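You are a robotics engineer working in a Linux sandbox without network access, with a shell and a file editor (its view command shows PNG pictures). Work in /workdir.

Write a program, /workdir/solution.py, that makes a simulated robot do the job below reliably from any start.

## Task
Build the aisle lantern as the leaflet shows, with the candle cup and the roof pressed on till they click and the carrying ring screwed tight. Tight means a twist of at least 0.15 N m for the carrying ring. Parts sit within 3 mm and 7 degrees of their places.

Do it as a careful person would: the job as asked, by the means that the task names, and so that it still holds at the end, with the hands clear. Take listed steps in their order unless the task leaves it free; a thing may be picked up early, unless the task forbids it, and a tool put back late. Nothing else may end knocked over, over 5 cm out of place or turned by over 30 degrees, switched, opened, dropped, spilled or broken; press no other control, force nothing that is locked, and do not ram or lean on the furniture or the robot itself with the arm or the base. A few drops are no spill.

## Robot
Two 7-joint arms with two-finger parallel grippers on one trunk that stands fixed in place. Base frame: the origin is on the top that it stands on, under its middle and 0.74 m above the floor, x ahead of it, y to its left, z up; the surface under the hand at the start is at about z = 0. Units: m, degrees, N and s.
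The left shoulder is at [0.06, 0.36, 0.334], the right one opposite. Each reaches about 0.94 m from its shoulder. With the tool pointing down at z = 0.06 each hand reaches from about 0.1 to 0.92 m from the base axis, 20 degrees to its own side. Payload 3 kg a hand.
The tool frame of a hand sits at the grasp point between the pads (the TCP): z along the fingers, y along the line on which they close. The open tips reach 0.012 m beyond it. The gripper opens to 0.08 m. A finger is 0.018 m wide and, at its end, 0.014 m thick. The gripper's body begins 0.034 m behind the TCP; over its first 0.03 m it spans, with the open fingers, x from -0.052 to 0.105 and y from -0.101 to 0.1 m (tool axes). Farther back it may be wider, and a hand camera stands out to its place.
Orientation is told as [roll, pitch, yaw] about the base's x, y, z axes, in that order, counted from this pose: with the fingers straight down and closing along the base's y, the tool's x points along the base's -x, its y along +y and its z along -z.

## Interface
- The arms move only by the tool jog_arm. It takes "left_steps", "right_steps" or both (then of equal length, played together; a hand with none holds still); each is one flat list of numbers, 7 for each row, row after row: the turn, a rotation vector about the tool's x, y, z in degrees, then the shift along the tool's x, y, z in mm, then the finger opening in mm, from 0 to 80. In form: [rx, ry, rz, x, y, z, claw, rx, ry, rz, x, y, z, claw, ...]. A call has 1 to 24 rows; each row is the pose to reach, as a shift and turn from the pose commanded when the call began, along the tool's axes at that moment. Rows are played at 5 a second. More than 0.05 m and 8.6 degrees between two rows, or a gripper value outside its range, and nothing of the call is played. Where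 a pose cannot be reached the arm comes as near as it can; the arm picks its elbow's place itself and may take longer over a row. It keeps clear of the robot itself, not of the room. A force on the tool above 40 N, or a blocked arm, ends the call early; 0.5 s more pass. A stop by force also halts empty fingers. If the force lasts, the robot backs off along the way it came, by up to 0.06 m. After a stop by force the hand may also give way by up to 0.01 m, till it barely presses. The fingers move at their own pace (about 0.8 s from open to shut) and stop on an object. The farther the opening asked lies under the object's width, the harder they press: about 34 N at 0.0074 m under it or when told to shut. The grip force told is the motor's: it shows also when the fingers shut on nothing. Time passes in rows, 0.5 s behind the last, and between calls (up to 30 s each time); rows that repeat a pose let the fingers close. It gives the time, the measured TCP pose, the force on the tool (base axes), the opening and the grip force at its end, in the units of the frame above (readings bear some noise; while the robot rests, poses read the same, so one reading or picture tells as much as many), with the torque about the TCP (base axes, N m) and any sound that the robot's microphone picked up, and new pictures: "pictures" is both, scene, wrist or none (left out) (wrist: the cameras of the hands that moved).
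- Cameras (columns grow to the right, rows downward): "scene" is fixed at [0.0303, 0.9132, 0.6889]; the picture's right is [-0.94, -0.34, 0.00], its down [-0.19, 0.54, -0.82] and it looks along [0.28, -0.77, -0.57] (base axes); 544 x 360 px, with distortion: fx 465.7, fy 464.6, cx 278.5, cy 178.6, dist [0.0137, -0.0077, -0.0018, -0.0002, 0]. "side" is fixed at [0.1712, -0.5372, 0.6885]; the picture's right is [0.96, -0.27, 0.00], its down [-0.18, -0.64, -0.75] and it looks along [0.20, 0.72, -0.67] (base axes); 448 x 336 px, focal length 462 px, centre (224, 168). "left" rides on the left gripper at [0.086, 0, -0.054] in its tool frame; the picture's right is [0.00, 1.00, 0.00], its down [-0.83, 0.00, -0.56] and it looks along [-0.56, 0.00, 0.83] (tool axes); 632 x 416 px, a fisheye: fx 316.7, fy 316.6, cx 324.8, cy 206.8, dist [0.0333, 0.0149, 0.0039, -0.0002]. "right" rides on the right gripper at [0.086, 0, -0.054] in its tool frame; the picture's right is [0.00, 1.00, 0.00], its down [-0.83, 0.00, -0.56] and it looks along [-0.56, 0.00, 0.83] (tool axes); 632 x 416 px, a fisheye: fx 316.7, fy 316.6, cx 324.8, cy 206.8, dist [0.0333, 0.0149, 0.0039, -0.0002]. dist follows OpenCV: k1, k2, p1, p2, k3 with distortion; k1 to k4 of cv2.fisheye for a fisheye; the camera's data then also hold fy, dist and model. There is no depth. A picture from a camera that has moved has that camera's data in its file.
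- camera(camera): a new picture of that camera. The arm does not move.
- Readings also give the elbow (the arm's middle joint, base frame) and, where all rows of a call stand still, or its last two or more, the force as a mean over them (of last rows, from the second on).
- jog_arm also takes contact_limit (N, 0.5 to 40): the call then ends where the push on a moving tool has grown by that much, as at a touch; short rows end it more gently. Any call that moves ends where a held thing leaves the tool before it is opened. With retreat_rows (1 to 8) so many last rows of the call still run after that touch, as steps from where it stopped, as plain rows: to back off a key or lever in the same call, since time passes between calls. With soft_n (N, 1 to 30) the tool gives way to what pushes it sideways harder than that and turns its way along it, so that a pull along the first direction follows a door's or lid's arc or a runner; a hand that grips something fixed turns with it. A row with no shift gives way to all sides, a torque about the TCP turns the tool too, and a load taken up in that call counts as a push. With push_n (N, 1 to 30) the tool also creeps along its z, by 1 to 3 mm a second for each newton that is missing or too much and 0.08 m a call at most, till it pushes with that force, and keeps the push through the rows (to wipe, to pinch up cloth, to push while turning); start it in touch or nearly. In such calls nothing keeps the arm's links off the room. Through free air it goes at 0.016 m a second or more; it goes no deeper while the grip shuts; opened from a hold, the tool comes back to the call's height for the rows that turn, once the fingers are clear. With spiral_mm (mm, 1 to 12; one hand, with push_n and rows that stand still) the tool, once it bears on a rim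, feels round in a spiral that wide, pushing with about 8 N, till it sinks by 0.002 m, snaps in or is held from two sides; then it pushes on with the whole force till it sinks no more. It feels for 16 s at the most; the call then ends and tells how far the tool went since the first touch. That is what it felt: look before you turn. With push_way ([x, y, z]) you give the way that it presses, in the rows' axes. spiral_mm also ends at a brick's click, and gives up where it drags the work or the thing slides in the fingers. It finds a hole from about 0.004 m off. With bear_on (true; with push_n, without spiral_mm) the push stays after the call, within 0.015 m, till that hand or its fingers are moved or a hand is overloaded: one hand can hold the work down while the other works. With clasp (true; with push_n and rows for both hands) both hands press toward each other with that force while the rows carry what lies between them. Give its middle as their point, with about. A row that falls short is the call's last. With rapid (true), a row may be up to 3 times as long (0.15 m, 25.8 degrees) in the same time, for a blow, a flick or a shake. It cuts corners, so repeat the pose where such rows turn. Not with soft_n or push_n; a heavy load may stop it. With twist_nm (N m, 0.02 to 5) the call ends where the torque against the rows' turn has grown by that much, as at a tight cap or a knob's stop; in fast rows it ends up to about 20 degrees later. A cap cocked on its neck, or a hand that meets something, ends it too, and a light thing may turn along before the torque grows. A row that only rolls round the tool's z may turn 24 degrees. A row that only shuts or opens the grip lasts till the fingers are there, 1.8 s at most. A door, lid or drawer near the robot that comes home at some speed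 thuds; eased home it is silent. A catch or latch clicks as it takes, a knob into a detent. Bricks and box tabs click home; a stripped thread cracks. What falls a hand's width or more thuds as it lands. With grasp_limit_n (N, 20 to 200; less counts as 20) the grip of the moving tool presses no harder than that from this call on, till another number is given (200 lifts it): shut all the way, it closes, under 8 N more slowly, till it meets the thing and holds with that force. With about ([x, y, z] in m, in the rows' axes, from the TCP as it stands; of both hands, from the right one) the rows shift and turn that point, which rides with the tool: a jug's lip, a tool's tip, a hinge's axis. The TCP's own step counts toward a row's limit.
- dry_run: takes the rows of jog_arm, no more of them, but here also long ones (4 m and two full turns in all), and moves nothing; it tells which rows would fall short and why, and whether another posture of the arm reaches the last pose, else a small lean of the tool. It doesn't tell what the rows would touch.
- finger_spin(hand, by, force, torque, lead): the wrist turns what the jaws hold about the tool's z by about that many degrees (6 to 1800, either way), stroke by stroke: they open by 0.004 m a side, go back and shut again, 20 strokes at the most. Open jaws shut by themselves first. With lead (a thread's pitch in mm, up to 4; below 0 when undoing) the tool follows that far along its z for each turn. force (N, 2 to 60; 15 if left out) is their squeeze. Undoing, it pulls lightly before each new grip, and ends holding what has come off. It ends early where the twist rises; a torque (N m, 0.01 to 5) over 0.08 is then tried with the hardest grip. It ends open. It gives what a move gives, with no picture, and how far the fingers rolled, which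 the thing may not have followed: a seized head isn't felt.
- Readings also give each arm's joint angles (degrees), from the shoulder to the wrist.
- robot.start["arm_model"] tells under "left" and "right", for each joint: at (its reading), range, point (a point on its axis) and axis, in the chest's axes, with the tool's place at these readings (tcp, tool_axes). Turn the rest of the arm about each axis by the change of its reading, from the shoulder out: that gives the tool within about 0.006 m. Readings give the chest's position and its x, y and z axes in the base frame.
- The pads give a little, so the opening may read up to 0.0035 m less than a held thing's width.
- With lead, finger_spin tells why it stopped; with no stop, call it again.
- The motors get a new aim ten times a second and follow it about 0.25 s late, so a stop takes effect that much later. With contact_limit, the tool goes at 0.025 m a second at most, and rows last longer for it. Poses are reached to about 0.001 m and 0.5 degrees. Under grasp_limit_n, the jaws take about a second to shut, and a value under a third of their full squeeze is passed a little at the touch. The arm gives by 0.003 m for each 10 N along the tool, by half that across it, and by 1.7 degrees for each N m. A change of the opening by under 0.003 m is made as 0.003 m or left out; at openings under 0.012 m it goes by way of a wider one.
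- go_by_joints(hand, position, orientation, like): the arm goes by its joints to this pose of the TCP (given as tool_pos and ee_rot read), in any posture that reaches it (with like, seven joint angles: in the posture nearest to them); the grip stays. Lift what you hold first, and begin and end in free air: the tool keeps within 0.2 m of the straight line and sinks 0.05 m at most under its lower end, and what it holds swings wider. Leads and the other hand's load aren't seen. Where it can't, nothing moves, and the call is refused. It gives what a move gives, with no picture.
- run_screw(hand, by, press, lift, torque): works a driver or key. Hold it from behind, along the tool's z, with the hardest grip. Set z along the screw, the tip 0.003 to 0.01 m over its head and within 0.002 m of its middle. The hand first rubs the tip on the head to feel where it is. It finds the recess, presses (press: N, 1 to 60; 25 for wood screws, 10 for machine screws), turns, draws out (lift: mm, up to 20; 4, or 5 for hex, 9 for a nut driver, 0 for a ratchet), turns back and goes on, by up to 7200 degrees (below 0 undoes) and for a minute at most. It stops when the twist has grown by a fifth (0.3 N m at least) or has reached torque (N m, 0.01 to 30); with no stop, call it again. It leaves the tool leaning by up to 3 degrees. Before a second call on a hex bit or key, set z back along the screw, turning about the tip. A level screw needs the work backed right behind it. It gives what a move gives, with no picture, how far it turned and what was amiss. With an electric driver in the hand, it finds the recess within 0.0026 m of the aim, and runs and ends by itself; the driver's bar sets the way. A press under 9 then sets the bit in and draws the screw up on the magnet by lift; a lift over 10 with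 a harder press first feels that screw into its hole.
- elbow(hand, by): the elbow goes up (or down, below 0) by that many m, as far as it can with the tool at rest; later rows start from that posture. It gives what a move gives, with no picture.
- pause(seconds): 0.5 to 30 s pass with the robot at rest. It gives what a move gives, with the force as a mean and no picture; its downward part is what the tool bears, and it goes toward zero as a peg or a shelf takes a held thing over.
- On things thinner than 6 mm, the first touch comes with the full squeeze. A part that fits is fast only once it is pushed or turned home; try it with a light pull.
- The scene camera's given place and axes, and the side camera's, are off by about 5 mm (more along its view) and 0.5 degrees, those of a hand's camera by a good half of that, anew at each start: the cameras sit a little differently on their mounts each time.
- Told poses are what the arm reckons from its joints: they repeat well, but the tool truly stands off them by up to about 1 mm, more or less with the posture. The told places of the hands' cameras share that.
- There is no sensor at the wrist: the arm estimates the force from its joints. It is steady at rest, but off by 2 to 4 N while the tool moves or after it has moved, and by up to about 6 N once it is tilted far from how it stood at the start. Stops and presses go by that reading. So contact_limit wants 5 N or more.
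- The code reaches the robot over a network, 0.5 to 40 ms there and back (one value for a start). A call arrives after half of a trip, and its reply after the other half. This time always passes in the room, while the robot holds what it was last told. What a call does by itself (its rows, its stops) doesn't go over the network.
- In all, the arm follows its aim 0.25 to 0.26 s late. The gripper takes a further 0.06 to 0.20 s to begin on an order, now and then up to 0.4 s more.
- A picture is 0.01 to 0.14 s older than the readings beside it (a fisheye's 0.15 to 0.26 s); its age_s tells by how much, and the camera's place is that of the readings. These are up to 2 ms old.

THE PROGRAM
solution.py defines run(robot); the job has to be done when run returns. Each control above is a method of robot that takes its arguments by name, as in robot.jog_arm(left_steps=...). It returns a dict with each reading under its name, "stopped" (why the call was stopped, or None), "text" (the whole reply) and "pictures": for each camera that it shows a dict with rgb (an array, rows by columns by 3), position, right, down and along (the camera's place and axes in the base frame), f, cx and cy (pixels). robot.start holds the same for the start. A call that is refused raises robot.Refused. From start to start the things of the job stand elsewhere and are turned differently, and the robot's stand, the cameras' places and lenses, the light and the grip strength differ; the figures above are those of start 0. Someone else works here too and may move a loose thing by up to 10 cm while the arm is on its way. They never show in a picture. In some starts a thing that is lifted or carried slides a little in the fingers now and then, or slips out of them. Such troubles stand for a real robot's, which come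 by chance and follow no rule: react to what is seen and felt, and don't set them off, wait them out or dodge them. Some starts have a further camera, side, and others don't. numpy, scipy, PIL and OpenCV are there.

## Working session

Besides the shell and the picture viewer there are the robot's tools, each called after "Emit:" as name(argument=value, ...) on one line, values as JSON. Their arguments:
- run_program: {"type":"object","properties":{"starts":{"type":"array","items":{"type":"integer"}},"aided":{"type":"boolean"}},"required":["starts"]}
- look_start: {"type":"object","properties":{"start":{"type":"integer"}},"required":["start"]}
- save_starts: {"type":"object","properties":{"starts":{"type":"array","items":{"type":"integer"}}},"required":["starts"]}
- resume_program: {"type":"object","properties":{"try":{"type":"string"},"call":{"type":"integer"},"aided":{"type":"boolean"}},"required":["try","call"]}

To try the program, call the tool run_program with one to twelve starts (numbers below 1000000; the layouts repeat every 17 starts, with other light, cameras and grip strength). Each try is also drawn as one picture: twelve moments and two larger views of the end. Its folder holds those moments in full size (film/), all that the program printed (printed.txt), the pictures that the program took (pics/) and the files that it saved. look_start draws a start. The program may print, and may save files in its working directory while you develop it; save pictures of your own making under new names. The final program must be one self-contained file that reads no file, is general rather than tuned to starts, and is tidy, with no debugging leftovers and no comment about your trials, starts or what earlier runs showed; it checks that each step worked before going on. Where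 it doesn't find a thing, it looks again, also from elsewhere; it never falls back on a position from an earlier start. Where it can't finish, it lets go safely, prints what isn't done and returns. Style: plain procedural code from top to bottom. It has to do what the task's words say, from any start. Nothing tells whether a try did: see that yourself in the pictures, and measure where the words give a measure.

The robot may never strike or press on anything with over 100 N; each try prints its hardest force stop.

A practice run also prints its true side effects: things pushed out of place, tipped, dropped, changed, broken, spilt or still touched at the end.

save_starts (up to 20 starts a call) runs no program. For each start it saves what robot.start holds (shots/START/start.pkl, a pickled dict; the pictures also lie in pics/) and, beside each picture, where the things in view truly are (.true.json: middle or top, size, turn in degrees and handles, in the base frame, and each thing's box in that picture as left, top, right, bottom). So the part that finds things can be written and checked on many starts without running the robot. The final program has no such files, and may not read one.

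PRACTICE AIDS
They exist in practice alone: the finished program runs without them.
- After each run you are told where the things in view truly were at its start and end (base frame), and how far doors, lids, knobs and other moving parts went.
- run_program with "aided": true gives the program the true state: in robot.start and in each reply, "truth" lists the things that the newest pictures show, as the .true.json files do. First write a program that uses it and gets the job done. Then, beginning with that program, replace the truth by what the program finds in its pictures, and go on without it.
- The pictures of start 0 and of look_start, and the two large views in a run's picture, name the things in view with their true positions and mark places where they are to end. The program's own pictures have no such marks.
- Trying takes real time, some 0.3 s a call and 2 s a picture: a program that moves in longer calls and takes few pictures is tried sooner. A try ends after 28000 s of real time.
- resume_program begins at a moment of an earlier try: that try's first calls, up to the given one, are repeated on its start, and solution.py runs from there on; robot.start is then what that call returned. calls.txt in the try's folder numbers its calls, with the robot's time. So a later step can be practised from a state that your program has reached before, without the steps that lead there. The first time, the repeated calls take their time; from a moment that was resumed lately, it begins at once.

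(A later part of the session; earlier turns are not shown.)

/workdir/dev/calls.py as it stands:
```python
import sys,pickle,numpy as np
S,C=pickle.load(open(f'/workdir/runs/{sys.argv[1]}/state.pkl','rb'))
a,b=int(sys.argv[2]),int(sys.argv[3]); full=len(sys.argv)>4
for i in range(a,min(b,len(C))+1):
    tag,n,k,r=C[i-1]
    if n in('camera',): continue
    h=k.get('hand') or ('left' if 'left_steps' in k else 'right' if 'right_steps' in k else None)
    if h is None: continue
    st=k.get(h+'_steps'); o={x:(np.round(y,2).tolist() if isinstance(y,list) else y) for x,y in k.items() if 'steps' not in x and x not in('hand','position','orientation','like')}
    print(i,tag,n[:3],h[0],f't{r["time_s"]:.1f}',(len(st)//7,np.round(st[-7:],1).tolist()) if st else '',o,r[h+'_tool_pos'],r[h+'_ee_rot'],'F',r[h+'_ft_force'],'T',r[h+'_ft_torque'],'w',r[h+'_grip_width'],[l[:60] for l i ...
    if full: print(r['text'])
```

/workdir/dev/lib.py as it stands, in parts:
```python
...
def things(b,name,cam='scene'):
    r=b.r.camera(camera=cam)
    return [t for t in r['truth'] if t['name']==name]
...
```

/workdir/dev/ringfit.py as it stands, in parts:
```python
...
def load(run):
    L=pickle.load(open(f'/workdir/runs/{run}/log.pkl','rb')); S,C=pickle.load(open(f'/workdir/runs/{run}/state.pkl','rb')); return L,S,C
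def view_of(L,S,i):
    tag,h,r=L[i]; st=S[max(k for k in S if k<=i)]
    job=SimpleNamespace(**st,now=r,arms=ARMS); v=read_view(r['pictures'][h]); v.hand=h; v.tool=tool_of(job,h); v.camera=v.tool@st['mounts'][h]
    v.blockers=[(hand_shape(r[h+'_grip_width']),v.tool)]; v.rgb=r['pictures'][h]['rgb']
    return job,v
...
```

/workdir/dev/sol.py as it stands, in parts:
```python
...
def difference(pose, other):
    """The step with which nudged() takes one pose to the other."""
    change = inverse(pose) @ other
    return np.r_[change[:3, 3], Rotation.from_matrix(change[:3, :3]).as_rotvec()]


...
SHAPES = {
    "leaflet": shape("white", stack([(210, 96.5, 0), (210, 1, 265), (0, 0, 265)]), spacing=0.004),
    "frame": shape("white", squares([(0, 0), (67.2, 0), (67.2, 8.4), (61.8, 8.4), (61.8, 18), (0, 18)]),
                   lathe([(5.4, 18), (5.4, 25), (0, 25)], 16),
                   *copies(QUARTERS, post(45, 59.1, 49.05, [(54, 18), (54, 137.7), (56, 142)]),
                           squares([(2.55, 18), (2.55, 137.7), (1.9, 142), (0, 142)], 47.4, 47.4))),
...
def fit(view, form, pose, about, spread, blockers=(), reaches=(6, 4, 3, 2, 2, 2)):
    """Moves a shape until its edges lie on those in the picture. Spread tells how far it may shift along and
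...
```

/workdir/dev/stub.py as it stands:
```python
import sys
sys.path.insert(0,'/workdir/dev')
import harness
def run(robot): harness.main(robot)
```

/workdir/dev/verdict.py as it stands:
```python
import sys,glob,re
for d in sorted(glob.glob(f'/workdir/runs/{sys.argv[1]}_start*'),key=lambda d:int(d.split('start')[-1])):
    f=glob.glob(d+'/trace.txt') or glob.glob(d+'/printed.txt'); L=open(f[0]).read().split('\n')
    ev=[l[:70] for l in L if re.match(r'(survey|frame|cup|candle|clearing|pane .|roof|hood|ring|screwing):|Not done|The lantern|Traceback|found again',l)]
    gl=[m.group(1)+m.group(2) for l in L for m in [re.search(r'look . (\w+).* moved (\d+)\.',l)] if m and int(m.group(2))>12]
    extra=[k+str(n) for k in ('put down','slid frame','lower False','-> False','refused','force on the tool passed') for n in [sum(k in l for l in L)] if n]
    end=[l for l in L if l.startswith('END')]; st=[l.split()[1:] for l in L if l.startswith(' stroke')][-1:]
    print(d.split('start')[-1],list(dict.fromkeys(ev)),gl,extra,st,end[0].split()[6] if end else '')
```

```bash
cd /workdir/dev; for r in 034_start104 042_start144; do grep -A22 "heard: pop" ../runs/$r/trace.txt | grep -v look | cut -c1-70 | tr '\n' ';'; echo; done; python3 calls.py 034_start104 314 316 | cut -c1-230;  python3 calls.py 042_start144 290 292 | cut -c1-230; python3 calls.py 044_start147 379 382 | cut -c1-230; cat ringfit.py | head -40
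```

```text
  [316 t558 ins ring] ['heard: pop']; lower True -0.0002 False; stroke 0 -0.02; pushed 28 False [-4.9, -9.0, 28.7]; stroke 180 0.02; pushed 28 False [-7.3, -7.9, 27.6]; stroke 360 0.02; pushed 28 False [-7.2, -9.7, 28.8];  [345 t610 screw] ['heard: snap']; stroke 540 -0.01; stroke 720 0.01; stroke 900 -0.15; stroke 1080 0.07;  [373 t658 screw] ['stopped in row 5 (right hand): the torque grew by; stroke 1104 0.41;
  [292 t501 ins ring] ['heard: pop']; lower True 0.0001 False; stroke 0 0.01; pushed 28 False [-7.1, 9.4, 28.2]; stroke 180 0.04; pushed 28 False [-9.8, 11.6, 28.9]; stroke 360 -0.03; pushed 28 False [-6.2, 7.3, 28.4];  [320 t550 screw] ['heard: snap']; stroke 540 0.0; stroke 720 -0.04; stroke 900 0.03; stroke 1080 0.04;  [348 t600 screw] ['stopped in row 6 (left hand): the torque grew by ; stroke 1109 0.48;
314 ins ring jog r t554.9 (2, [-0.0, 0.2, 0.0, -0.2, 0.0, 4.2, 0.0]) {'contact_limit': 9} [0.3928, 0.1052, 0.276] [0.0, 0.5, 7.0] F [0.9, 0.8, 1.9] T [-0.13, 0.07, 0.01] w 0.0056 [] 
315 ins ring jog r t556.9 (7, [0.0, -0.0, 0.0, -0.1, -0.0, 8.0, 0.0]) {'contact_limit': 7} [0.3927, 0.1051, 0.2684] [0.0, 0.5, 7.0] F [0.8, 0.7, 1.4] T [-0.07, -0.1, 0.0] w 0.0056 [] 
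316 ins ring jog r t557.9 (2, [-0.0, 0.0, 0.0, -0.0, -0.0, 3.5, 0.0]) {'contact_limit': 7} [0.3928, 0.1051, 0.2651] [0.0, 0.4, 7.0] F [-0.5, -0.8, 1.3] T [-0.06, -0.18, 0.08] w 0.0056 ['heard: pop'] stopped in row 2 (right hand): 
290 ins ring jog l t498.1 (2, [-0.0, 0.1, 0.1, 0.1, -0.0, 3.6, 0.0]) {'contact_limit': 9} [0.2893, 0.0051, 0.2771] [-0.5, 0.4, -12.3] F [-0.7, -0.2, -0.1] T [0.01, 0.04, 0.2] w 0.0054 [] 
291 ins ring jog l t500.0 (7, [0.0, -0.0, 0.0, -0.1, 0.1, 8.0, 0.0]) {'contact_limit': 7} [0.2888, 0.0047, 0.2687] [-0.5, 0.4, -12.3] F [-1.1, -0.9, 0.2] T [-0.03, -0.07, 0.16] w 0.0054 [] 
292 ins ring jog l t501.0 (2, [0.0, -0.0, 0.0, -0.0, 0.0, 3.5, 0.0]) {'contact_limit': 7} [0.2888, 0.0048, 0.2659] [-0.5, 0.4, -12.3] F [-1.6, 0.3, 0.4] T [0.0, -0.16, 0.18] w 0.0054 ['heard: pop'] stopped in row 2 (left hand): th
379 screw jog r t630.4 (12, [0.0, 0.0, 0.0, 0.0, 0.0, 0.0, 0.0]) {'push_n': 28, 'push_way': [-0.0, -0.0, 1.0]} [0.2498, 0.0412, 0.264] [-0.5, 0.6, -152.8] F [-2.7, -11.6, 29.2] T [0.1, -0.07, 0.02] w 0.0055 [] 
380 screw jog r t631.3 (2, [-0.0, 0.0, 0.0, 0.1, -0.1, -7.9, 0.0]) {} [0.2498, 0.0409, 0.264] [-0.2, 0.5, -152.8] F [-0.7, -6.5, 9.2] T [0.14, -0.24, 0.02] w 0.0055 [] 
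381 screw jog r t636.7 (24, [0.0, 0.0, 180.0, 0.0, 0.0, 1.5, 0.0]) {'twist_nm': 0.45} [0.2499, 0.0408, 0.2634] [-0.1, -0.4, 27.3] F [-2.2, -7.9, 13.5] T [0.07, -0.13, 0.01] w 0.0055 ['heard: snap'] 
382 screw jog r t639.3 (1, [0.0, 0.0, 0.0, 0.0, 0.0, 0.0, 60.0]) {} [0.25, 0.0401, 0.2635] [0.0, -0.5, 27.4] F [0.8, -0.1, -0.5] T [-0.1, -0.09, 0.07] w 0.06 [] 
import sys,pickle,numpy as np,cv2
import sol,truth
from sol import *
_st=pickle.load(open('/workdir/shots/0/start.pkl','rb')); ARMS={h:read_arm(_st,h) for h in HANDS}
def load(run):
    L=pickle.load(open(f'/workdir/runs/{run}/log.pkl','rb')); S,C=pickle.load(open(f'/workdir/runs/{run}/state.pkl','rb')); return L,S,C
def view_of(L,S,i):
    tag,h,r=L[i]; st=S[max(k for k in S if k<=i)]
    job=SimpleNamespace(**st,now=r,arms=ARMS); v=read_view(r['pictures'][h]); v.hand=h; v.tool=tool_of(job,h); v.camera=v.tool@st['mounts'][h]
    v.blockers=[(hand_shape(r[h+'_grip_width']),v.tool)]; v.rgb=r['pictures'][h]['rgb']
    return job,v
def draw(v,items,crop,scale):
    im=cv2.resize(v.rgb[crop[1]:crop[3],crop[0]:crop[2],::-1],None,fx=scale,fy=scale,interpolation=cv2.INTER_CUBIC)
    for form,pose in items:
        p=pixels_of(v,carried(pose,form.edges[seen_edges(v,form,pose,v.blockers),:3]))
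        for x,y in (p-crop[:2]+0.5)*scale: cv2.circle(im,(int(x),int(y)),1,(0,255,0),-1)
    return im
if __name__=='__main__':
    ims=[]
    for run,i in (('024_start19',73),('024_start22',66),('024_start31',58)):
        L,S,C=load(run); job,v=view_of(L,S,i); pose=v.tool@job.held[v.hand].in_tool
        c=pixels_of(v,carried(pose,np.array([0,0,0.022]))).astype(int); crop=np.r_[c-[55,70],c+[55,70]]
        ims.append(np.vstack([draw(v,[],crop,4),draw(v,[(SHAPES['ring'],pose)],crop,4)]))
    cv2.imwrite('/workdir/view/s.png',np.hstack(ims))
def job_at(run,i,call=None):
    L,S,C=load(run); st=pickle.load(open(f'/workdir/shots/{int(run.split("start")[1])%17}/start.pkl','rb'))
    job=SimpleNamespace(**S[i],now=C[call-1][3] if call else L[i][2],arms={h:read_arm(st,h) for h in HANDS},robot=None)
    return job
```

```bash
cd /workdir/dev; export OMP_NUM_THREADS=1; cat > t_tmp.py <<'E'
from ringfit import *
for run in ('044_start147','042_start144','044_start153'):
    L,S,C=load(run)
    print(run)
    for i,(tag,h,r) in enumerate(L):
        if tag in('ins ring','screw'):
            job,v=view_of(L,S,i); p0=job.things['roof']
            bl=v.blockers+[(SHAPES['hood'],job.things['hood'])]
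            if h in job.held: bl.append((SHAPES['ring'],v.tool@job.held[h].in_tool))
            p,m=fit(v,SHAPES['roof'],p0,p0,(0.003,0.003,0.003,0.03,0.03,0.03),bl)
            ph,mh=fit(v,SHAPES['hood'],job.things['hood'],job.things['hood'],(0.002,0.002,0.003,0.01,0.01,1e-6),bl[:1])
            d=difference(p0,p)
            print(i,tag,'t',r['time_s'],'yaw',round(r[h+'_ee_rot'][2]),'roof dz %.1f tilt %.1f %.1f m %.2f'%(d[2]*1000,*np.degrees(d[3:5]),m),'hood z %.1f m %.2f'%(ph[2,3]*1000,mh))
E
python3 t_tmp.py; python3 calls.py 044_start153 300 375 | grep "twist_nm\|ins ring" | cut -c1-220
```

```text
044_start147
68 ins ring t 573.2 yaw 27 roof dz 1.1 tilt 0.5 -0.2 m 0.52 hood z 202.4 m 0.68
69 ins ring t 578.1 yaw 27 roof dz 1.0 tilt 0.0 -0.1 m 0.50 hood z 203.3 m 0.58
70 ins ring t 583.5 yaw 27 roof dz 0.7 tilt 0.0 -0.1 m 0.52 hood z 203.6 m 0.57
71 screw t 588.7 yaw -153 roof dz 0.4 tilt -0.2 0.5 m 0.53 hood z 203.0 m 0.52
72 screw t 607.4 yaw -152 roof dz 0.6 tilt 0.1 0.3 m 0.51 hood z 203.0 m 0.52
73 screw t 624.6 yaw -153 roof dz 0.5 tilt -0.1 0.3 m 0.53 hood z 203.2 m 0.54
74 screw t 642.6 yaw -153 roof dz 0.7 tilt -0.0 0.4 m 0.51 hood z 203.3 m 0.53
75 screw t 655.8 yaw -153 roof dz 0.6 tilt -0.1 0.5 m 0.53 hood z 203.2 m 0.56
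76 screw t 669.0 yaw -154 roof dz 0.6 tilt -0.1 0.3 m 0.51 hood z 203.2 m 0.58
77 screw t 682.0 yaw -154 roof dz 0.6 tilt -0.0 0.4 m 0.50 hood z 203.1 m 0.56
042_start144
56 ins ring t 492.1 yaw -12 roof dz 0.8 tilt 0.5 -0.4 m 0.55 hood z 201.4 m 0.69
57 ins ring t 496.9 yaw -12 roof dz 0.2 tilt 0.0 0.0 m 0.50 hood z 202.2 m 0.53
58 ins ring t 502.0 yaw -12 roof dz 0.6 tilt 0.0 -0.2 m 0.51 hood z 203.1 m 0.52
59 screw t 504.9 yaw -12 roof dz 0.5 tilt 0.2 0.0 m 0.49 hood z 203.1 m 0.51
60 screw t 521.8 yaw -12 roof dz 0.2 tilt -0.2 0.1 m 0.49 hood z 202.8 m 0.51
61 screw t 538.6 yaw -12 roof dz 0.2 tilt -0.1 0.1 m 0.48 hood z 202.8 m 0.51
62 screw t 556.0 yaw -13 roof dz 0.2 tilt 0.3 0.2 m 0.48 hood z 202.8 m 0.53
63 screw t 568.8 yaw -13 roof dz 0.3 tilt -0.2 -0.0 m 0.49 hood z 202.8 m 0.54
64 screw t 581.7 yaw -13 roof dz 0.2 tilt -0.1 0.1 m 0.47 hood z 202.7 m 0.55
65 screw t 595.4 yaw -13 roof dz 0.3 tilt -0.1 0.0 m 0.47 hood z 202.8 m 0.51
044_start153
63 ins ring t 547.6 yaw 2 roof dz 0.6 tilt 0.8 -0.0 m 0.55 hood z 201.5 m 0.68
64 ins ring t 552.6 yaw 2 roof dz 0.3 tilt -0.2 -0.0 m 0.53 hood z 202.6 m 0.53
65 ins ring t 557.8 yaw 2 roof dz 0.5 tilt 0.1 0.0 m 0.53 hood z 203.1 m 0.55
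66 screw t 561.4 yaw 2 roof dz 0.4 tilt 0.2 0.1 m 0.50 hood z 203.1 m 0.56
67 screw t 575.0 yaw 2 roof dz 0.1 tilt -0.2 0.0 m 0.52 hood z 202.8 m 0.56
68 screw t 588.5 yaw 2 roof dz 0.3 tilt -0.2 0.1 m 0.52 hood z 203.0 m 0.57
69 screw t 602.1 yaw 2 roof dz 0.3 tilt -0.1 -0.1 m 0.52 hood z 203.0 m 0.57
70 screw t 615.6 yaw 2 roof dz 0.1 tilt -0.1 0.0 m 0.52 hood z 202.8 m 0.57
71 screw t 629.2 yaw 2 roof dz 0.4 tilt -0.1 0.0 m 0.52 hood z 203.1 m 0.58
72 screw t 643.0 yaw 2 roof dz 0.2 tilt -0.2 -0.0 m 0.51 hood z 203.0 m 0.58
312 ins ring go_ r t542.6  {} [0.3344, -0.0774, 0.6686] [-7.3, -25.5, 148.6] F [-1.0, 3.7, -1.3] T [-0.12, 0.11, 0.11] w 0.0678 [] 
313 ins ring go_ r t544.7  {} [0.2387, -0.2574, 0.8278] [-0.1, -0.1, 137.9] F [1.0, 2.2, -0.2] T [-0.11, 0.37, 0.09] w 0.0678 [] 
314 ins ring go_ l t546.6  {} [0.215, 0.1246, 0.3459] [0.0, 0.1, 2.0] F [1.4, 1.2, 0.0] T [-0.22, 0.12, -0.04] w 0.0054 [] 
317 ins ring jog l t551.5 (3, [0.3, -0.3, 0.0, -0.4, -0.4, 65.6, 0.0]) {'contact_limit': 10} [0.2151, 0.1241, 0.2803] [-0.3, -0.2, 2.0] F [1.1, 1.0, -0.4] T [-0.19, 0.2, 0.05] w 0.0054 [] 
320 ins ring jog l t554.0 (2, [0.1, -0.2, 0.1, 0.2, -0.0, 3.9, 0.0]) {'contact_limit': 9} [0.2153, 0.1241, 0.2763] [-0.3, -0.2, 2.0] F [0.9, 0.2, -0.3] T [-0.03, 0.13, 0.1] w 0.0054 [] 
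321 ins ring jog l t555.7 (6, [-0.0, 0.0, -0.0, 0.1, 0.0, 8.0, 0.0]) {'contact_limit': 7} [0.2156, 0.1245, 0.2682] [-0.3, -0.2, 2.0] F [1.6, 1.1, -0.2] T [-0.25, 0.24, 0.05] w 0.0054 [] 
322 ins ring jog l t556.8 (2, [0.0, -0.0, 0.0, 0.0, 0.0, 3.5, 0.0]) {'contact_limit': 7} [0.2143, 0.1241, 0.2658] [-0.3, -0.4, 2.0] F [-2.3, 0.9, -0.1] T [-0.11, 0.09, 0.03] w 0.0054 [] stopped in row 2 (left hand): the 
330 screw jog l t569.5 (24, [0.0, 0.0, 180.0, 0.0, 0.0, 1.5, 0.0]) {'twist_nm': 0.45} [0.2152, 0.1242, 0.266] [0.0, -0.4, -178.1] F [-5.4, 1.8, 3.5] T [-0.09, -0.03, 0.0] w 0.0054 [] 
337 screw jog l t583.0 (24, [0.0, 0.0, 180.0, 0.0, 0.0, 1.5, 0.0]) {'twist_nm': 0.45} [0.2167, 0.1249, 0.2644] [0.1, -0.2, -178.1] F [-5.5, 4.1, 4.1] T [-0.04, -0.01, -0.03] w 0.0054 [] 
344 screw jog l t596.5 (24, [0.0, 0.0, 180.0, 0.0, 0.0, 1.5, 0.0]) {'twist_nm': 0.45} [0.2164, 0.1247, 0.2632] [0.0, -0.2, -177.4] F [-4.3, 5.9, 4.1] T [-0.37, -0.04, -0.02] w 0.0054 [] 
351 screw jog l t610.1 (24, [0.0, 0.0, 180.0, 0.0, 0.0, 1.5, 0.0]) {'twist_nm': 0.45} [0.217, 0.1246, 0.2629] [-0.1, -0.4, -177.7] F [-5.1, 6.4, 5.9] T [-0.12, 0.29, -0.08] w 0.0054 [] 
358 screw jog l t623.7 (24, [0.0, 0.0, 180.0, 0.0, 0.0, 1.5, 0.0]) {'twist_nm': 0.45} [0.217, 0.125, 0.2628] [0.2, -0.4, -177.9] F [-5.1, 6.0, 7.4] T [-0.17, 0.08, 0.0] w 0.0054 [] 
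365 screw jog l t637.5 (24, [0.0, 0.0, 180.0, 0.0, 0.0, 1.5, 0.0]) {'twist_nm': 0.45} [0.2173, 0.125, 0.2621] [0.1, -0.2, -177.7] F [-5.1, 6.3, 5.4] T [-0.14, 0.11, 0.04] w 0.0054 [] 
372 screw jog l t647.5 (24, [0.0, 0.0, 180.0, 0.0, 0.0, 1.5, 0.0]) {'twist_nm': 0.45} [0.2167, 0.1257, 0.2624] [-0.2, 0.1, -23.1] F [-0.5, 0.6, 0.3] T [-0.17, -0.02, -0.18] w 0.0051 [] stopped in row 5 (left hand): the t
```

```bash
cd /workdir; cp dev/stub.py solution.py
```

```text
(no output)
```

Emit:
run_program(starts=[171,172,173,174,175,176,177,178,179,180,181,182])

```text
start 171: the program ran to its end; ended at 653 s after 384 calls; force stops 0; side effects: none; picture: runs/046_start171/film.png
truly, at the start (base frame, m): lantern frame middle [0.324, 0.023, 0.072], turned 5.0 degrees; votive candle middle [0.218, 0.204, 0.026], turned 6.0 degrees; lantern pane middle [0.38, -0.096, 0.07], turned 5.0 degrees; lantern pane middle [0.384, -0.14, 0.07], turned 5.0 degrees; lantern pane middle [0.388, -0.191, 0.07], turned 5.0 degrees; lantern pane middle [0.392, -0.236, 0.07], turned 5.0 degrees; chimney hood middle [0.19, -0.112, 0.006], turned 166.0 degrees; candle cup middle [0.393, 0.176, 0.024], turned 132.0 degrees; lantern roof middle [0.356, 0.386, 0.046], turned 158.0 degrees; carrying ring middle [0.49, -0.063, 0.01], turned 41.0 degrees; leaflet middle [0.618, 0.239, 0.133], turned -97.0 degrees; pane block middle [0.386, -0.166, 0.016], turned -85.0 degrees
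truly, at the end (base frame, m): lantern frame middle [0.323, 0.023, 0.072], turned 5.0 degrees; votive candle middle [0.323, 0.023, 0.077], turned 26.0 degrees; lantern pane middle [0.32, 0.074, 0.08], turned 5.0 degrees; lantern pane middle [0.375, 0.027, 0.08], turned -85.0 degrees; lantern pane middle [0.272, 0.018, 0.08], turned -85.0 degrees; lantern pane middle [0.327, -0.029, 0.08], turned 5.0 degrees; chimney hood middle [0.323, 0.023, 0.209], turned 155.0 degrees; candle cup middle [0.323, 0.023, 0.042], turned 91.0 degrees; lantern roof middle [0.323, 0.023, 0.181], turned -175.0 degrees; carrying ring middle [0.323, 0.023, 0.243], turned 132.0 degrees; pane block middle [0.386, -0.166, 0.016], turned -85.0 degrees

start 172: the program ran to its end; ended at 625 s after 365 calls; force stops 0; side effects: none; picture: runs/046_start172/film.png
truly, at the start (base frame, m): lantern frame middle [0.267, 0.106, 0.072], turned 96.0 degrees; votive candle middle [0.214, 0.272, 0.026], turned -41.0 degrees; lantern pane middle [0.368, -0.018, 0.07], turned 11.0 degrees; lantern pane middle [0.376, -0.062, 0.07], turned 11.0 degrees; lantern pane middle [0.385, -0.112, 0.07], turned 11.0 degrees; lantern pane middle [0.394, -0.156, 0.07], turned 11.0 degrees; chimney hood middle [0.1, -0.148, 0.006], turned 169.0 degrees; candle cup middle [0.444, 0.169, 0.024], turned 180.0 degrees; lantern roof middle [0.388, 0.368, 0.046], turned 11.0 degrees; carrying ring middle [0.078, 0.142, 0.01], turned -131.0 degrees; leaflet middle [0.591, 0.45, 0.133], turned -90.0 degrees; pane block middle [0.381, -0.087, 0.016], turned -79.0 degrees
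truly, at the end (base frame, m): lantern frame middle [0.388, 0.094, 0.072], turned 96.0 degrees; votive candle middle [0.388, 0.093, 0.077], turned -95.0 degrees; lantern pane middle [0.394, 0.043, 0.08], turned 6.0 degrees; lantern pane middle [0.439, 0.099, 0.08], turned 97.0 degrees; lantern pane middle [0.383, 0.145, 0.08], turned 6.0 degrees; lantern pane middle [0.337, 0.088, 0.08], turned 96.0 degrees; chimney hood middle [0.388, 0.094, 0.209], turned 160.0 degrees; candle cup middle [0.388, 0.094, 0.042], turned 156.0 degrees; lantern roof middle [0.388, 0.094, 0.181], turned 7.0 degrees; carrying ring middle [0.388, 0.094, 0.243], turned -17.0 degrees; pane block middle [0.381, -0.087, 0.016], turned -79.0 degrees

start 173: the program ran to its end; ended at 635 s after 367 calls; force stops 0; side effects: none; picture: runs/046_start173/film.png
truly, at the start (base frame, m): lantern frame middle [0.238, -0.099, 0.072], turned -174.0 degrees; votive candle middle [0.474, 0.051, 0.026], turned 34.0 degrees; lantern pane middle [0.552, -0.171, 0.07], turned -30.0 degrees; lantern pane middle [0.53, -0.21, 0.07], turned -30.0 degrees; lantern pane middle [0.504, -0.254, 0.07], turned -30.0 degrees; lantern pane middle [0.482, -0.293, 0.07], turned -30.0 degrees; chimney hood middle [0.334, -0.337, 0.006], turned 134.0 degrees; candle cup middle [0.21, 0.297, 0.024], turned 117.0 degrees; lantern roof middle [0.339, 0.158, 0.046], turned 113.0 degrees; carrying ring middle [0.259, -0.438, 0.01], turned 10.0 degrees; leaflet middle [0.629, 0.184, 0.133], turned -93.0 degrees; pane block middle [0.517, -0.232, 0.016], turned -120.0 degrees
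truly, at the end (base frame, m): lantern frame middle [0.238, -0.1, 0.072], turned -174.0 degrees; votive candle middle [0.238, -0.1, 0.077], turned 40.0 degrees; lantern pane middle [0.187, -0.105, 0.08], turned -84.0 degrees; lantern pane middle [0.233, -0.049, 0.08], turned 6.0 degrees; lantern pane middle [0.29, -0.096, 0.08], turned -84.0 degrees; lantern pane middle [0.243, -0.152, 0.08], turned 6.0 degrees; chimney hood middle [0.239, -0.101, 0.209], turned 155.0 degrees; candle cup middle [0.238, -0.1, 0.042], turned 123.0 degrees; lantern roof middle [0.238, -0.1, 0.181], turned 96.0 degrees; carrying ring middle [0.238, -0.1, 0.243], turned -167.0 degrees

start 174: the program ran to its end; ended at 728 s after 411 calls; force stops 0; side effects: none; picture: runs/046_start174/film.png
truly, at the start (base frame, m): lantern frame middle [0.252, 0.076, 0.072], turned 101.0 degrees; votive candle middle [0.263, 0.314, 0.026], turned 6.0 degrees; lantern pane middle [0.528, -0.089, 0.07], turned -25.0 degrees; lantern pane middle [0.51, -0.13, 0.07], turned -25.0 degrees; lantern pane middle [0.488, -0.177, 0.07], turned -25.0 degrees; lantern pane middle [0.47, -0.217, 0.07], turned -25.0 degrees; chimney hood middle [0.286, -0.259, 0.006], turned -171.0 degrees; candle cup middle [0.067, 0.183, 0.024], turned 109.0 degrees; lantern roof middle [0.391, 0.288, 0.046], turned -136.0 degrees; carrying ring middle [0.281, -0.067, 0.01], turned -116.0 degrees; leaflet middle [0.633, 0.272, 0.133], turned -93.0 degrees; pane block middle [0.499, -0.153, 0.016], turned -115.0 degrees
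truly, at the end (base frame, m): lantern frame middle [0.333, 0.047, 0.072], turned 101.0 degrees; votive candle middle [0.334, 0.047, 0.077], turned 2.0 degrees; lantern pane middle [0.282, 0.038, 0.08], turned -79.0 degrees; lantern pane middle [0.384, 0.058, 0.08], turned -79.0 degrees; lantern pane middle [0.323, 0.098, 0.08], turned 11.0 degrees; lantern pane middle [0.344, -0.003, 0.08], turned 11.0 degrees; chimney hood middle [0.333, 0.047, 0.209], turned -175.0 degrees; candle cup middle [0.333, 0.047, 0.042], turned 119.0 degrees; lantern roof middle [0.333, 0.047, 0.181], turned -169.0 degrees; carrying ring middle [0.333, 0.047, 0.243], turned -74.0 degrees; pane block middle [0.499, -0.153, 0.016], turned -115.0 degrees

start 175: the program ran to its end; ended at 701 s after 402 calls; force stops 0; side effects: none; picture: runs/046_start175/film.png
truly, at the start (base frame, m): lantern frame middle [0.374, 0.249, 0.072], turned 87.0 degrees; votive candle middle [0.224, 0.337, 0.026], turned 73.0 degrees; lantern pane middle [0.392, 0.036, 0.07], turned 13.0 degrees; lantern pane middle [0.402, -0.007, 0.07], turned 13.0 degrees; lantern pane middle [0.413, -0.057, 0.07], turned 13.0 degrees; lantern pane middle [0.423, -0.1, 0.07], turned 13.0 degrees; chimney hood middle [0.237, 0.19, 0.006], turned -162.0 degrees; candle cup middle [0.165, 0.418, 0.024], turned 76.0 degrees; lantern roof middle [0.382, 0.431, 0.046], turned -79.0 degrees; carrying ring middle [0.208, -0.118, 0.01], turned 173.0 degrees; leaflet middle [0.584, 0.517, 0.133], turned -95.0 degrees
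truly, at the end (base frame, m): lantern frame middle [0.374, 0.25, 0.072], turned 86.0 degrees; votive candle middle [0.373, 0.25, 0.077], turned -80.0 degrees; lantern pane middle [0.426, 0.247, 0.08], turned 86.0 degrees; lantern pane middle [0.377, 0.301, 0.08], turned -4.0 degrees; lantern pane middle [0.323, 0.253, 0.08], turned 86.0 degrees; lantern pane middle [0.37, 0.198, 0.08], turned -4.0 degrees; chimney hood middle [0.374, 0.25, 0.209], turned 131.0 degrees; candle cup middle [0.374, 0.25, 0.042], turned -47.0 degrees; lantern roof middle [0.374, 0.25, 0.181], turned -94.0 degrees; carrying ring middle [0.374, 0.25, 0.243], turned -23.0 degrees; leaflet middle [0.584, 0.517, 0.133], turned -95.0 degrees; pane block middle [0.407, -0.032, 0.016], turned -77.0 degrees

start 176: the program ran to its end; ended at 741 s after 430 calls; force stops 0; side effects: none; picture: runs/046_start176/film.png
truly, at the start (base frame, m): lantern frame middle [0.139, 0.192, 0.072], turned -82.0 degrees; votive candle middle [0.162, 0.487, 0.026], turned -156.0 degrees; lantern pane middle [0.318, 0.088, 0.07], turned -2.0 degrees; lantern pane middle [0.316, 0.044, 0.07], turned -2.0 degrees; lantern pane middle [0.314, -0.007, 0.07], turned -2.0 degrees; lantern pane middle [0.313, -0.052, 0.07], turned -2.0 degrees; chimney hood middle [0.325, 0.181, 0.006], turned -46.0 degrees; candle cup middle [0.459, 0.058, 0.024], turned -173.0 degrees; lantern roof middle [0.378, 0.49, 0.046], turned -133.0 degrees; carrying ring middle [0.093, -0.1, 0.01], turned 137.0 degrees; leaflet middle [0.597, 0.477, 0.133], turned -93.0 degrees; pane block middle [0.315, 0.018, 0.016], turned -92.0 degrees
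truly, at the end (base frame, m): lantern frame middle [0.179, 0.138, 0.072], turned -82.0 degrees; votive candle middle [0.18, 0.138, 0.077], turned 137.0 degrees; lantern pane middle [0.128, 0.132, 0.08], turned -82.0 degrees; lantern pane middle [0.172, 0.19, 0.08], turned 8.0 degrees; lantern pane middle [0.186, 0.087, 0.08], turned 8.0 degrees; lantern pane middle [0.23, 0.146, 0.08], turned -82.0 degrees; chimney hood middle [0.179, 0.139, 0.209], turned -91.0 degrees; candle cup middle [0.179, 0.138, 0.042], turned -166.0 degrees; lantern roof middle [0.179, 0.138, 0.181], turned -172.0 degrees; carrying ring middle [0.179, 0.138, 0.243], turned -17.0 degrees; pane block middle [0.315, 0.018, 0.016], turned -92.0 degrees

start 177: the program ran to its end; ended at 546 s after 319 calls; force stops 0; side effects: none; picture: runs/046_start177/film.png
truly, at the start (base frame, m): lantern frame middle [0.412, 0.17, 0.072], turned 90.0 degrees; votive candle middle [0.406, 0.391, 0.026], turned -103.0 degrees; lantern pane middle [0.378, -0.005, 0.07], turned 4.0 degrees; lantern pane middle [0.381, -0.05, 0.07], turned 4.0 degrees; lantern pane middle [0.384, -0.101, 0.07], turned 4.0 degrees; lantern pane middle [0.387, -0.145, 0.07], turned 4.0 degrees; chimney hood middle [0.466, -0.244, 0.006], turned 63.0 degrees; candle cup middle [0.226, 0.107, 0.024], turned 136.0 degrees; lantern roof middle [0.267, 0.324, 0.046], turned -93.0 degrees; carrying ring middle [0.497, -0.023, 0.01], turned 74.0 degrees; leaflet middle [0.609, 0.511, 0.133], turned -78.0 degrees; pane block middle [0.383, -0.075, 0.016], turned -86.0 degrees
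truly, at the end (base frame, m): lantern frame middle [0.411, 0.17, 0.072], turned 90.0 degrees; votive candle middle [0.411, 0.17, 0.077], turned 166.0 degrees; lantern pane middle [0.36, 0.17, 0.08], turned 89.0 degrees; lantern pane middle [0.412, 0.222, 0.08], turned 0.0 degrees; lantern pane middle [0.463, 0.169, 0.08], turned -90.0 degrees; lantern pane middle [0.41, 0.118, 0.08], turned 0.0 degrees; chimney hood middle [0.412, 0.17, 0.209], turned 107.0 degrees; candle cup middle [0.411, 0.17, 0.042], turned 150.0 degrees; lantern roof middle [0.411, 0.17, 0.181], turned -91.0 degrees; carrying ring middle [0.411, 0.17, 0.243], turned -177.0 degrees; pane block middle [0.383, -0.075, 0.016], turned -86.0 degrees

start 178: the program ran to its end; ended at 648 s after 377 calls; force stops 0; side effects: none; picture: runs/046_start178/film.png
truly, at the start (base frame, m): lantern frame middle [0.288, 0.005, 0.072], turned -102.0 degrees; votive candle middle [0.503, 0.137, 0.026], turned -175.0 degrees; lantern pane middle [0.457, -0.048, 0.07], turned -2.0 degrees; lantern pane middle [0.455, -0.093, 0.07], turned -2.0 degrees; lantern pane middle [0.453, -0.144, 0.07], turned -2.0 degrees; lantern pane middle [0.451, -0.189, 0.07], turned -2.0 degrees; chimney hood middle [0.285, -0.227, 0.006], turned -51.0 degrees; candle cup middle [0.312, 0.38, 0.024], turned 56.0 degrees; lantern roof middle [0.369, 0.262, 0.046], turned -82.0 degrees; carrying ring middle [0.236, 0.163, 0.01], turned -176.0 degrees; leaflet middle [0.641, 0.372, 0.133], turned -89.0 degrees; pane block middle [0.454, -0.118, 0.016], turned -92.0 degrees
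truly, at the end (base frame, m): lantern frame middle [0.289, 0.005, 0.072], turned -102.0 degrees; votive candle middle [0.288, 0.005, 0.077], turned 158.0 degrees; lantern pane middle [0.278, -0.045, 0.08], turned -12.0 degrees; lantern pane middle [0.3, 0.056, 0.08], turned -12.0 degrees; lantern pane middle [0.339, -0.006, 0.08], turned 78.0 degrees; lantern pane middle [0.238, 0.016, 0.08], turned 78.0 degrees; chimney hood middle [0.288, 0.006, 0.209], turned -78.0 degrees; candle cup middle [0.289, 0.005, 0.042], turned 60.0 degrees; lantern roof middle [0.289, 0.005, 0.181], turned -102.0 degrees; carrying ring middle [0.289, 0.005, 0.243], turned 175.0 degrees; pane block middle [0.454, -0.118, 0.016], turned -92.0 degrees

start 179: the program ran to its end; ended at 731 s after 429 calls; force stops 0; side effects: none; picture: runs/046_start179/film.png
truly, at the start (base frame, m): lantern frame middle [0.402, 0.195, 0.072], turned 60.0 degrees; votive candle middle [0.236, 0.281, 0.026], turned -180.0 degrees; lantern pane middle [0.247, 0.019, 0.07], turned 27.0 degrees; lantern pane middle [0.267, -0.021, 0.07], turned 27.0 degrees; lantern pane middle [0.291, -0.066, 0.07], turned 27.0 degrees; lantern pane middle [0.311, -0.106, 0.07], turned 27.0 degrees; chimney hood middle [0.194, 0.135, 0.006], turned 5.0 degrees; candle cup middle [0.169, 0.266, 0.024], turned -135.0 degrees; lantern roof middle [0.282, 0.447, 0.046], turned 0.0 degrees; carrying ring middle [0.413, -0.015, 0.01], turned -127.0 degrees; leaflet middle [0.551, 0.544, 0.133], turned -88.0 degrees
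truly, at the end (base frame, m): lantern frame middle [0.402, 0.196, 0.072], turned 59.0 degrees; votive candle middle [0.402, 0.196, 0.077], turned 135.0 degrees; lantern pane middle [0.358, 0.222, 0.08], turned 59.0 degrees; lantern pane middle [0.377, 0.151, 0.08], turned -31.0 degrees; lantern pane middle [0.429, 0.24, 0.08], turned -31.0 degrees; lantern pane middle [0.447, 0.169, 0.08], turned 59.0 degrees; chimney hood middle [0.403, 0.195, 0.209], turned -7.0 degrees; candle cup middle [0.402, 0.196, 0.042], turned 134.0 degrees; lantern roof middle [0.402, 0.196, 0.181], turned 59.0 degrees; carrying ring middle [0.402, 0.196, 0.243], turned -178.0 degrees; pane block middle [0.279, -0.043, 0.016], turned -63.0 degrees

start 180: the program ran to its end; ended at 717 s after 410 calls; force stops 0; side effects: none; picture: runs/046_start180/film.png
truly, at the start (base frame, m): lantern frame middle [0.139, 0.122, 0.072], turned -131.0 degrees; votive candle middle [0.333, 0.432, 0.026], turned 28.0 degrees; lantern pane middle [0.372, -0.009, 0.07], turned -79.0 degrees; lantern pane middle [0.328, -0.018, 0.07], turned -79.0 degrees; lantern pane middle [0.278, -0.028, 0.07], turned -79.0 degrees; lantern pane middle [0.234, -0.036, 0.07], turned -79.0 degrees; chimney hood middle [0.366, 0.212, 0.006], turned 146.0 degrees; candle cup middle [0.467, 0.13, 0.024], turned -72.0 degrees; lantern roof middle [0.518, 0.392, 0.046], turned 36.0 degrees; carrying ring middle [0.125, -0.054, 0.01], turned -115.0 degrees; leaflet middle [0.685, 0.092, 0.133], turned -134.0 degrees; pane block middle [0.303, -0.023, 0.016], turned -169.0 degrees
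truly, at the end (base frame, m): lantern frame middle [0.213, 0.131, 0.072], turned -133.0 degrees; votive candle middle [0.213, 0.13, 0.077], turned -123.0 degrees; lantern pane middle [0.176, 0.167, 0.08], turned -134.0 degrees; lantern pane middle [0.177, 0.094, 0.08], turned -44.0 degrees; lantern pane middle [0.251, 0.095, 0.08], turned -133.0 degrees; lantern pane middle [0.249, 0.168, 0.08], turned -44.0 degrees; chimney hood middle [0.214, 0.131, 0.209], turned -152.0 degrees; candle cup middle [0.213, 0.131, 0.042], turned -11.0 degrees; lantern roof middle [0.213, 0.131, 0.181], turned 47.0 degrees; carrying ring middle [0.213, 0.131, 0.243], turned 113.0 degrees; pane block middle [0.303, -0.023, 0.016], turned -169.0 degrees

start 181: the program ran to its end; ended at 618 s after 365 calls; force stops 0; side effects: none; picture: runs/046_start181/film.png
truly, at the start (base frame, m): lantern frame middle [0.215, 0.013, 0.072], turned 88.0 degrees; votive candle middle [0.402, 0.111, 0.026], turned -75.0 degrees; lantern pane middle [0.447, -0.031, 0.07], turned -2.0 degrees; lantern pane middle [0.445, -0.075, 0.07], turned -2.0 degrees; lantern pane middle [0.443, -0.127, 0.07], turned -2.0 degrees; lantern pane middle [0.441, -0.171, 0.07], turned -2.0 degrees; chimney hood middle [0.477, -0.264, 0.006], turned 172.0 degrees; candle cup middle [0.223, 0.193, 0.024], turned -180.0 degrees; lantern roof middle [0.375, 0.33, 0.046], turned 127.0 degrees; carrying ring middle [0.334, -0.077, 0.01], turned 26.0 degrees; leaflet middle [0.609, 0.356, 0.133], turned -87.0 degrees; pane block middle [0.444, -0.101, 0.016], turned -92.0 degrees
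truly, at the end (base frame, m): lantern frame middle [0.249, 0.043, 0.072], turned 87.0 degrees; votive candle middle [0.249, 0.043, 0.077], turned -32.0 degrees; lantern pane middle [0.3, 0.041, 0.08], turned 87.0 degrees; lantern pane middle [0.247, -0.008, 0.08], turned -2.0 degrees; lantern pane middle [0.251, 0.095, 0.08], turned -2.0 degrees; lantern pane middle [0.197, 0.046, 0.08], turned 88.0 degrees; chimney hood middle [0.25, 0.043, 0.209], turned -145.0 degrees; candle cup middle [0.249, 0.043, 0.042], turned 163.0 degrees; lantern roof middle [0.249, 0.043, 0.181], turned 87.0 degrees; carrying ring middle [0.249, 0.043, 0.243], turned 4.0 degrees; pane block middle [0.444, -0.101, 0.016], turned -92.0 degrees

start 182: the program ran to its end; ended at 690 s after 397 calls; force stops 0; side effects: none; picture: runs/046_start182/film.png
truly, at the start (base frame, m): lantern frame middle [0.332, 0.133, 0.072], turned -9.0 degrees; votive candle middle [0.209, 0.204, 0.026], turned 94.0 degrees; lantern pane middle [0.305, 0.006, 0.07], turned -1.0 degrees; lantern pane middle [0.304, -0.038, 0.07], turned -1.0 degrees; lantern pane middle [0.303, -0.089, 0.07], turned -1.0 degrees; lantern pane middle [0.302, -0.134, 0.07], turned -1.0 degrees; chimney hood middle [0.48, 0.199, 0.006], turned -50.0 degrees; candle cup middle [0.214, 0.307, 0.024], turned 98.0 degrees; lantern roof middle [0.398, 0.35, 0.046], turned 145.0 degrees; carrying ring middle [0.145, 0.119, 0.01], turned 70.0 degrees; leaflet middle [0.651, 0.334, 0.133], turned -89.0 degrees; pane block middle [0.303, -0.064, 0.016], turned -91.0 degrees
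truly, at the end (base frame, m): lantern frame middle [0.332, 0.133, 0.072], turned -9.0 degrees; votive candle middle [0.332, 0.133, 0.077], turned 39.0 degrees; lantern pane middle [0.281, 0.142, 0.08], turned 81.0 degrees; lantern pane middle [0.34, 0.184, 0.08], turned -9.0 degrees; lantern pane middle [0.323, 0.082, 0.08], turned -9.0 degrees; lantern pane middle [0.383, 0.125, 0.08], turned -99.0 degrees; chimney hood middle [0.332, 0.133, 0.209], turned -45.0 degrees; candle cup middle [0.332, 0.133, 0.042], turned -152.0 degrees; lantern roof middle [0.332, 0.133, 0.181], turned 171.0 degrees; carrying ring middle [0.332, 0.133, 0.243], turned -153.0 degrees; pane block middle [0.303, -0.064, 0.016], turned -91.0 degrees
```

```bash
cd /workdir; cp solution_run045.py.bak solution.py; cd dev; python3 verdict.py 046; grep -c "heard: pop" ../runs/046_start*/trace.txt | grep -v ":0"; grep -h "heard" ../runs/046_start*/trace.txt | grep -v "cup\]\|roof\]" | cut -c1-80
```

```text
171 ['roof: the roof slipped out of the fingers', 'found again roof', 'The lantern is built.'] [] ['put down1'] [['1106', '0.5']] 652.8
172 ['The lantern is built.'] ['ring15'] ['put down1', 'slid frame1', '-> False1'] [['1108', '0.56']] 624.8
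173 ['The lantern is built.'] [] ['put down2'] [['1106', '0.47']] 635.1
174 ['ring: the ring slipped out of the fingers', 'found again ring', 'The lantern is built.'] [] ['put down2', 'slid frame1'] [['1108', '0.52']] 727.7
175 ['The lantern is built.'] [] ['put down3'] [['1103', '0.35']] 701.4
176 ['roof: the roof slipped out of the fingers', 'found again roof', 'The lantern is built.'] ['hood57'] ['put down2', 'slid frame1', '-> False1'] [['1109', '0.39']] 740.6
177 ['The lantern is built.'] [] [] [['1112', '0.58']] 545.6
178 ['ring: the ring slipped out of the fingers', 'found again ring', 'The lantern is built.'] [] ['put down1'] [['1109', '0.52']] 648.4
179 ['roof: the roof slipped out of the fingers', 'found again roof', 'hood: the hood slipped out of the fingers', 'found again hood', 'The lantern is built.'] ['hood55'] ['put down2', '-> False1'] [['1113', '0.79']] 730.6
180 ['The lantern is built.'] ['candle117'] ['put down3', 'slid frame1', '-> False1'] [['1108', '0.46']] 717.1
181 ['The lantern is built.'] [] ['put down1', 'slid frame1'] [['1107', '0.49']] 618.4
182 ['The lantern is built.'] ['cup118'] ['put down3', '-> False1'] [['1106', '0.43']] 690.3
  [288 t503 ins hood] ['heard: thud', 'stopped (right hand): the held thing left
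```

```bash
cd /workdir/dev; cat kin.sh; cat hard.py; cat kin.py 2>/dev/null | head -120
```

```text
#!/bin/bash
cd /workdir/dev; export OMP_NUM_THREADS=1
python3 kin.py "list($1)[0::2]" > /tmp/a.txt 2>&1 & python3 kin.py "list($1)[1::2]" > /tmp/b.txt 2>&1; wait; cat /tmp/a.txt /tmp/b.txt | sort -n -s
"""kinematic test: a thing lands at a given place just as its step begins"""
from glide import *
def at(s,name,x,y,head=None):
    S=snaps(s); job=copy.deepcopy(S[name]); P=job.things[name].copy()
    if head is not None:
        P=turn('z',head)@(RING_RESTS[0] if name=='ring' else shift(z=0.018*np.sin(np.radians(TIPPED[name][0])))@turn('y',TIPPED[name][0]))
    c=carried(P,(shape_of(name).low+shape_of(name).high)/2); P=shift(x-c[0],y-c[1])@P
    job.things[name]=P; OUT.clear(); t0=time.time()
    try: ok=PERSIST(job,name); ok=ok if name!='frame' else all(PERSIST(job,n) for n in ['cup','candle','clearing',*STEPS[3:]])
    except Exception: ok=False; OUT.append(traceback.format_exc()[-400:])
    print('OK  ' if ok else 'FAIL',(s,name,x,y,head),' '.join(dict.fromkeys(OUT))[:330].replace('the hands cannot get at the','X'),f'({time.time()-t0:.0f}s)',flush=True)
    return job
if __name__=='__main__':
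    for a in eval(sys.argv[1]): at(*a)
"""Kinematic dry run of the job's logic with perfect sight."""
import sys,time,pickle,traceback,numpy as np
import sol, truth
from sol import *
lay=pickle.load(open('/workdir/dev/layouts.pkl','rb'))
class Refused(Exception): pass
class Fake:
    Refused=Refused
    def __init__(s,st):
        s.start=st; s.arms={h:read_arm(st,h) for h in HANDS}; s.q={h:np.array(st[h+'_joint angles'],float) for h in HANDS}; s.w={h:0.08 for h in HANDS}
        for a in s.arms.values(): a.high[3]+=4
        s.n=0
    def read(s,stopped=None):
        r={'stopped':stopped,'text':'','time_s':0}; s.n+=1
        for h in HANDS:
            T=tool_poses(s.arms[h],s.q[h][None])[0]
            r.update({h+'_tool_pos':T[:3,3].tolist(),h+'_ee_rot':Rotation.from_matrix((T@DOWN)[:3,:3]).as_euler('xyz',degrees=True).tolist(),h+'_joint angles':s.q[h].tolist(),h+'_grip_width':s.w[h],h+'_ft_force':[0,0,0],h+'_ft_torque':[0,0,0]})
        return r
    def go_by_joints(s,hand,position,orientation,like):
        s.q[hand]=solve(s.arms[hand],(shift(*position)@turn('xyz',orientation)@DOWN)[None],np.array([like]))[0][0]; return s.read()
    def jog_arm(s,left_steps=None,right_steps=None,**o):
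        for h,st in(('left',left_steps),('right',right_steps)):
            if st:
                rows=np.reshape(st,(-1,7)); T=tool_poses(s.arms[h],s.q[h][None])[0]
                for r in rows[np.unique(np.r_[np.arange(0,len(rows),4),len(rows)-1])]:
                    s.q[h]=solve(s.arms[h],nudged(T,np.r_[r[3:6]/1000,np.radians(r[:3])])[None],s.q[h][None])[0][0]
                s.w[h]=max(rows[-1,6]/1000,0.003)
        return s.read()
    def pause(s,**k): return s.read()
OUT=[]; DO=sol.do_step
def d(p): return f"{p.hand[0]}{p.cost:.1f}/{np.degrees(np.arcsin(p.tool[2,0])):.0f}"
def patch():
    sol.take_view=lambda job,hand:SimpleNamespace(blockers=[]); sol.look_for=lambda *a:0; sol.take_note=lambda job:None
    sol.fit=lambda view,form,pose,*a:(pose,1.0-difference(a[0],pose)[5]**2); sol.press_home=lambda *a:None; sol.screw_down=lambda job:sol.reach_loop(job); sol.print=lambda *a:OUT.append('| '+' '.join(map(str,a))) if ':' in str(a[0]) else None
    def grasp(job,hand,name,in_tool,widths,fb=True):
        width=0.0265 if name=='ring' and widths[1]>0.02 else (widths[0]+widths[1])/2
        job.held[hand]=SimpleNamespace(name=name,gripped=in_tool,in_tool=in_tool,width=width,opening=job.opening[hand],for_building=fb); set_opening(job,hand,width); return True
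    sol.grasp=grasp
    take=sol.take
    def t(job,name,plan):
        r=take(job,name,plan); OUT.append(f'{name[:2]}:{d(plan)}'+('' if r else '!')); return r
    sol.take=t
    put=sol.put_down
    def p(job,hand,*spots): put(job,hand,*spots); OUT.append('>')
    sol.put_down=p
def things_of(s,seed=None):
    things={**{k:v for k,v in truth.layout(s).items() if k=='leaflet'},**{k:v.copy() for k,v in lay[s].items()}}
    if seed:
        rng=np.random.default_rng(seed)
        for name in rng.permutation(['frame','cup','candle','roof','hood','ring'])[:3]:
            for _ in range(100):
                a=rng.uniform(0,2*np.pi); c=shift(*things[name][:2,3]); P=shift(*rng.uniform(0.04,0.1)*np.array([np.cos(a),np.sin(a)]))@c@turn('z',rng.uniform(-180,180))@inverse(c)@things[name]
                pts=carried(P,shape_of(name).shell)[:,:2]
                oth=np.vstack([carried(v,shape_of(k).shell)[:,:2] for k,v in things.items() if k!=name])
                if cKDTree(oth).query(pts)[0].min()>0.025 and cdist(pts,[(0,0),(0.06,0.36),(0.06,-0.36)]).min(axis=0).__gt__([0.1,0.14,0.14]).all() and P[0,3]>0.08 and P[1,3]>-0.36: things[name]=P; break
    return things
def go(s,seed=None,lying=None):
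    st=pickle.load(open(f'/workdir/shots/{s}/start.pkl','rb')); robot=Fake(st); OUT.clear()
    def survey(job):
        job.things=things_of(s,seed); job.rack+=PANES
        job.things.update({pane: job.things["block"] @ slot for pane, slot in zip(PANES, SLOTS)})
        job.table=np.array([[1,0,-0.75],[-1,0,-0.1],[0,1,-0.7],[0,-1,-0.45]]) if s==5 else job.table
        if lying:
            rng=np.random.default_rng(s)
            for name in('candle','cup'):
                for _ in range(100):
                    P=shift(*job.things[name][:2,3]+rng.normal(size=2)*0.02)@turn('z',rng.uniform(0,360))@shift(z=0.018)@turn('y',TIPPED[name][0])
                    if cKDTree(footprints(job,[name])).query(carried(P,shape_of(name).shell)[:,:2])[0].min()>0.008: job.things[name]=P; break
        go.job=job
    sol.first_survey=survey
    t0=time.time()
    def once(job,step): sol.do_step(job,step); return True
    sol.persist=once
    if lying: sol.PANES=[]; sol.do_step=lambda job,step,f=DO: f(job,step) if step in('survey','frame') else install(job,step) if step in('cup','candle') else None
    try: sol.run(robot)
    except Exception as e: OUT.append('FAIL '+(str(e) if isinstance(e,Trouble) else traceback.format_exc()[-500:]))
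    print(s,seed or '',' '.join(OUT),f'({time.time()-t0:.0f}s)',flush=True)
if __name__=='__main__':
    patch()
    for s in eval(sys.argv[1]): go(*s) if isinstance(s,tuple) else go(s)
```

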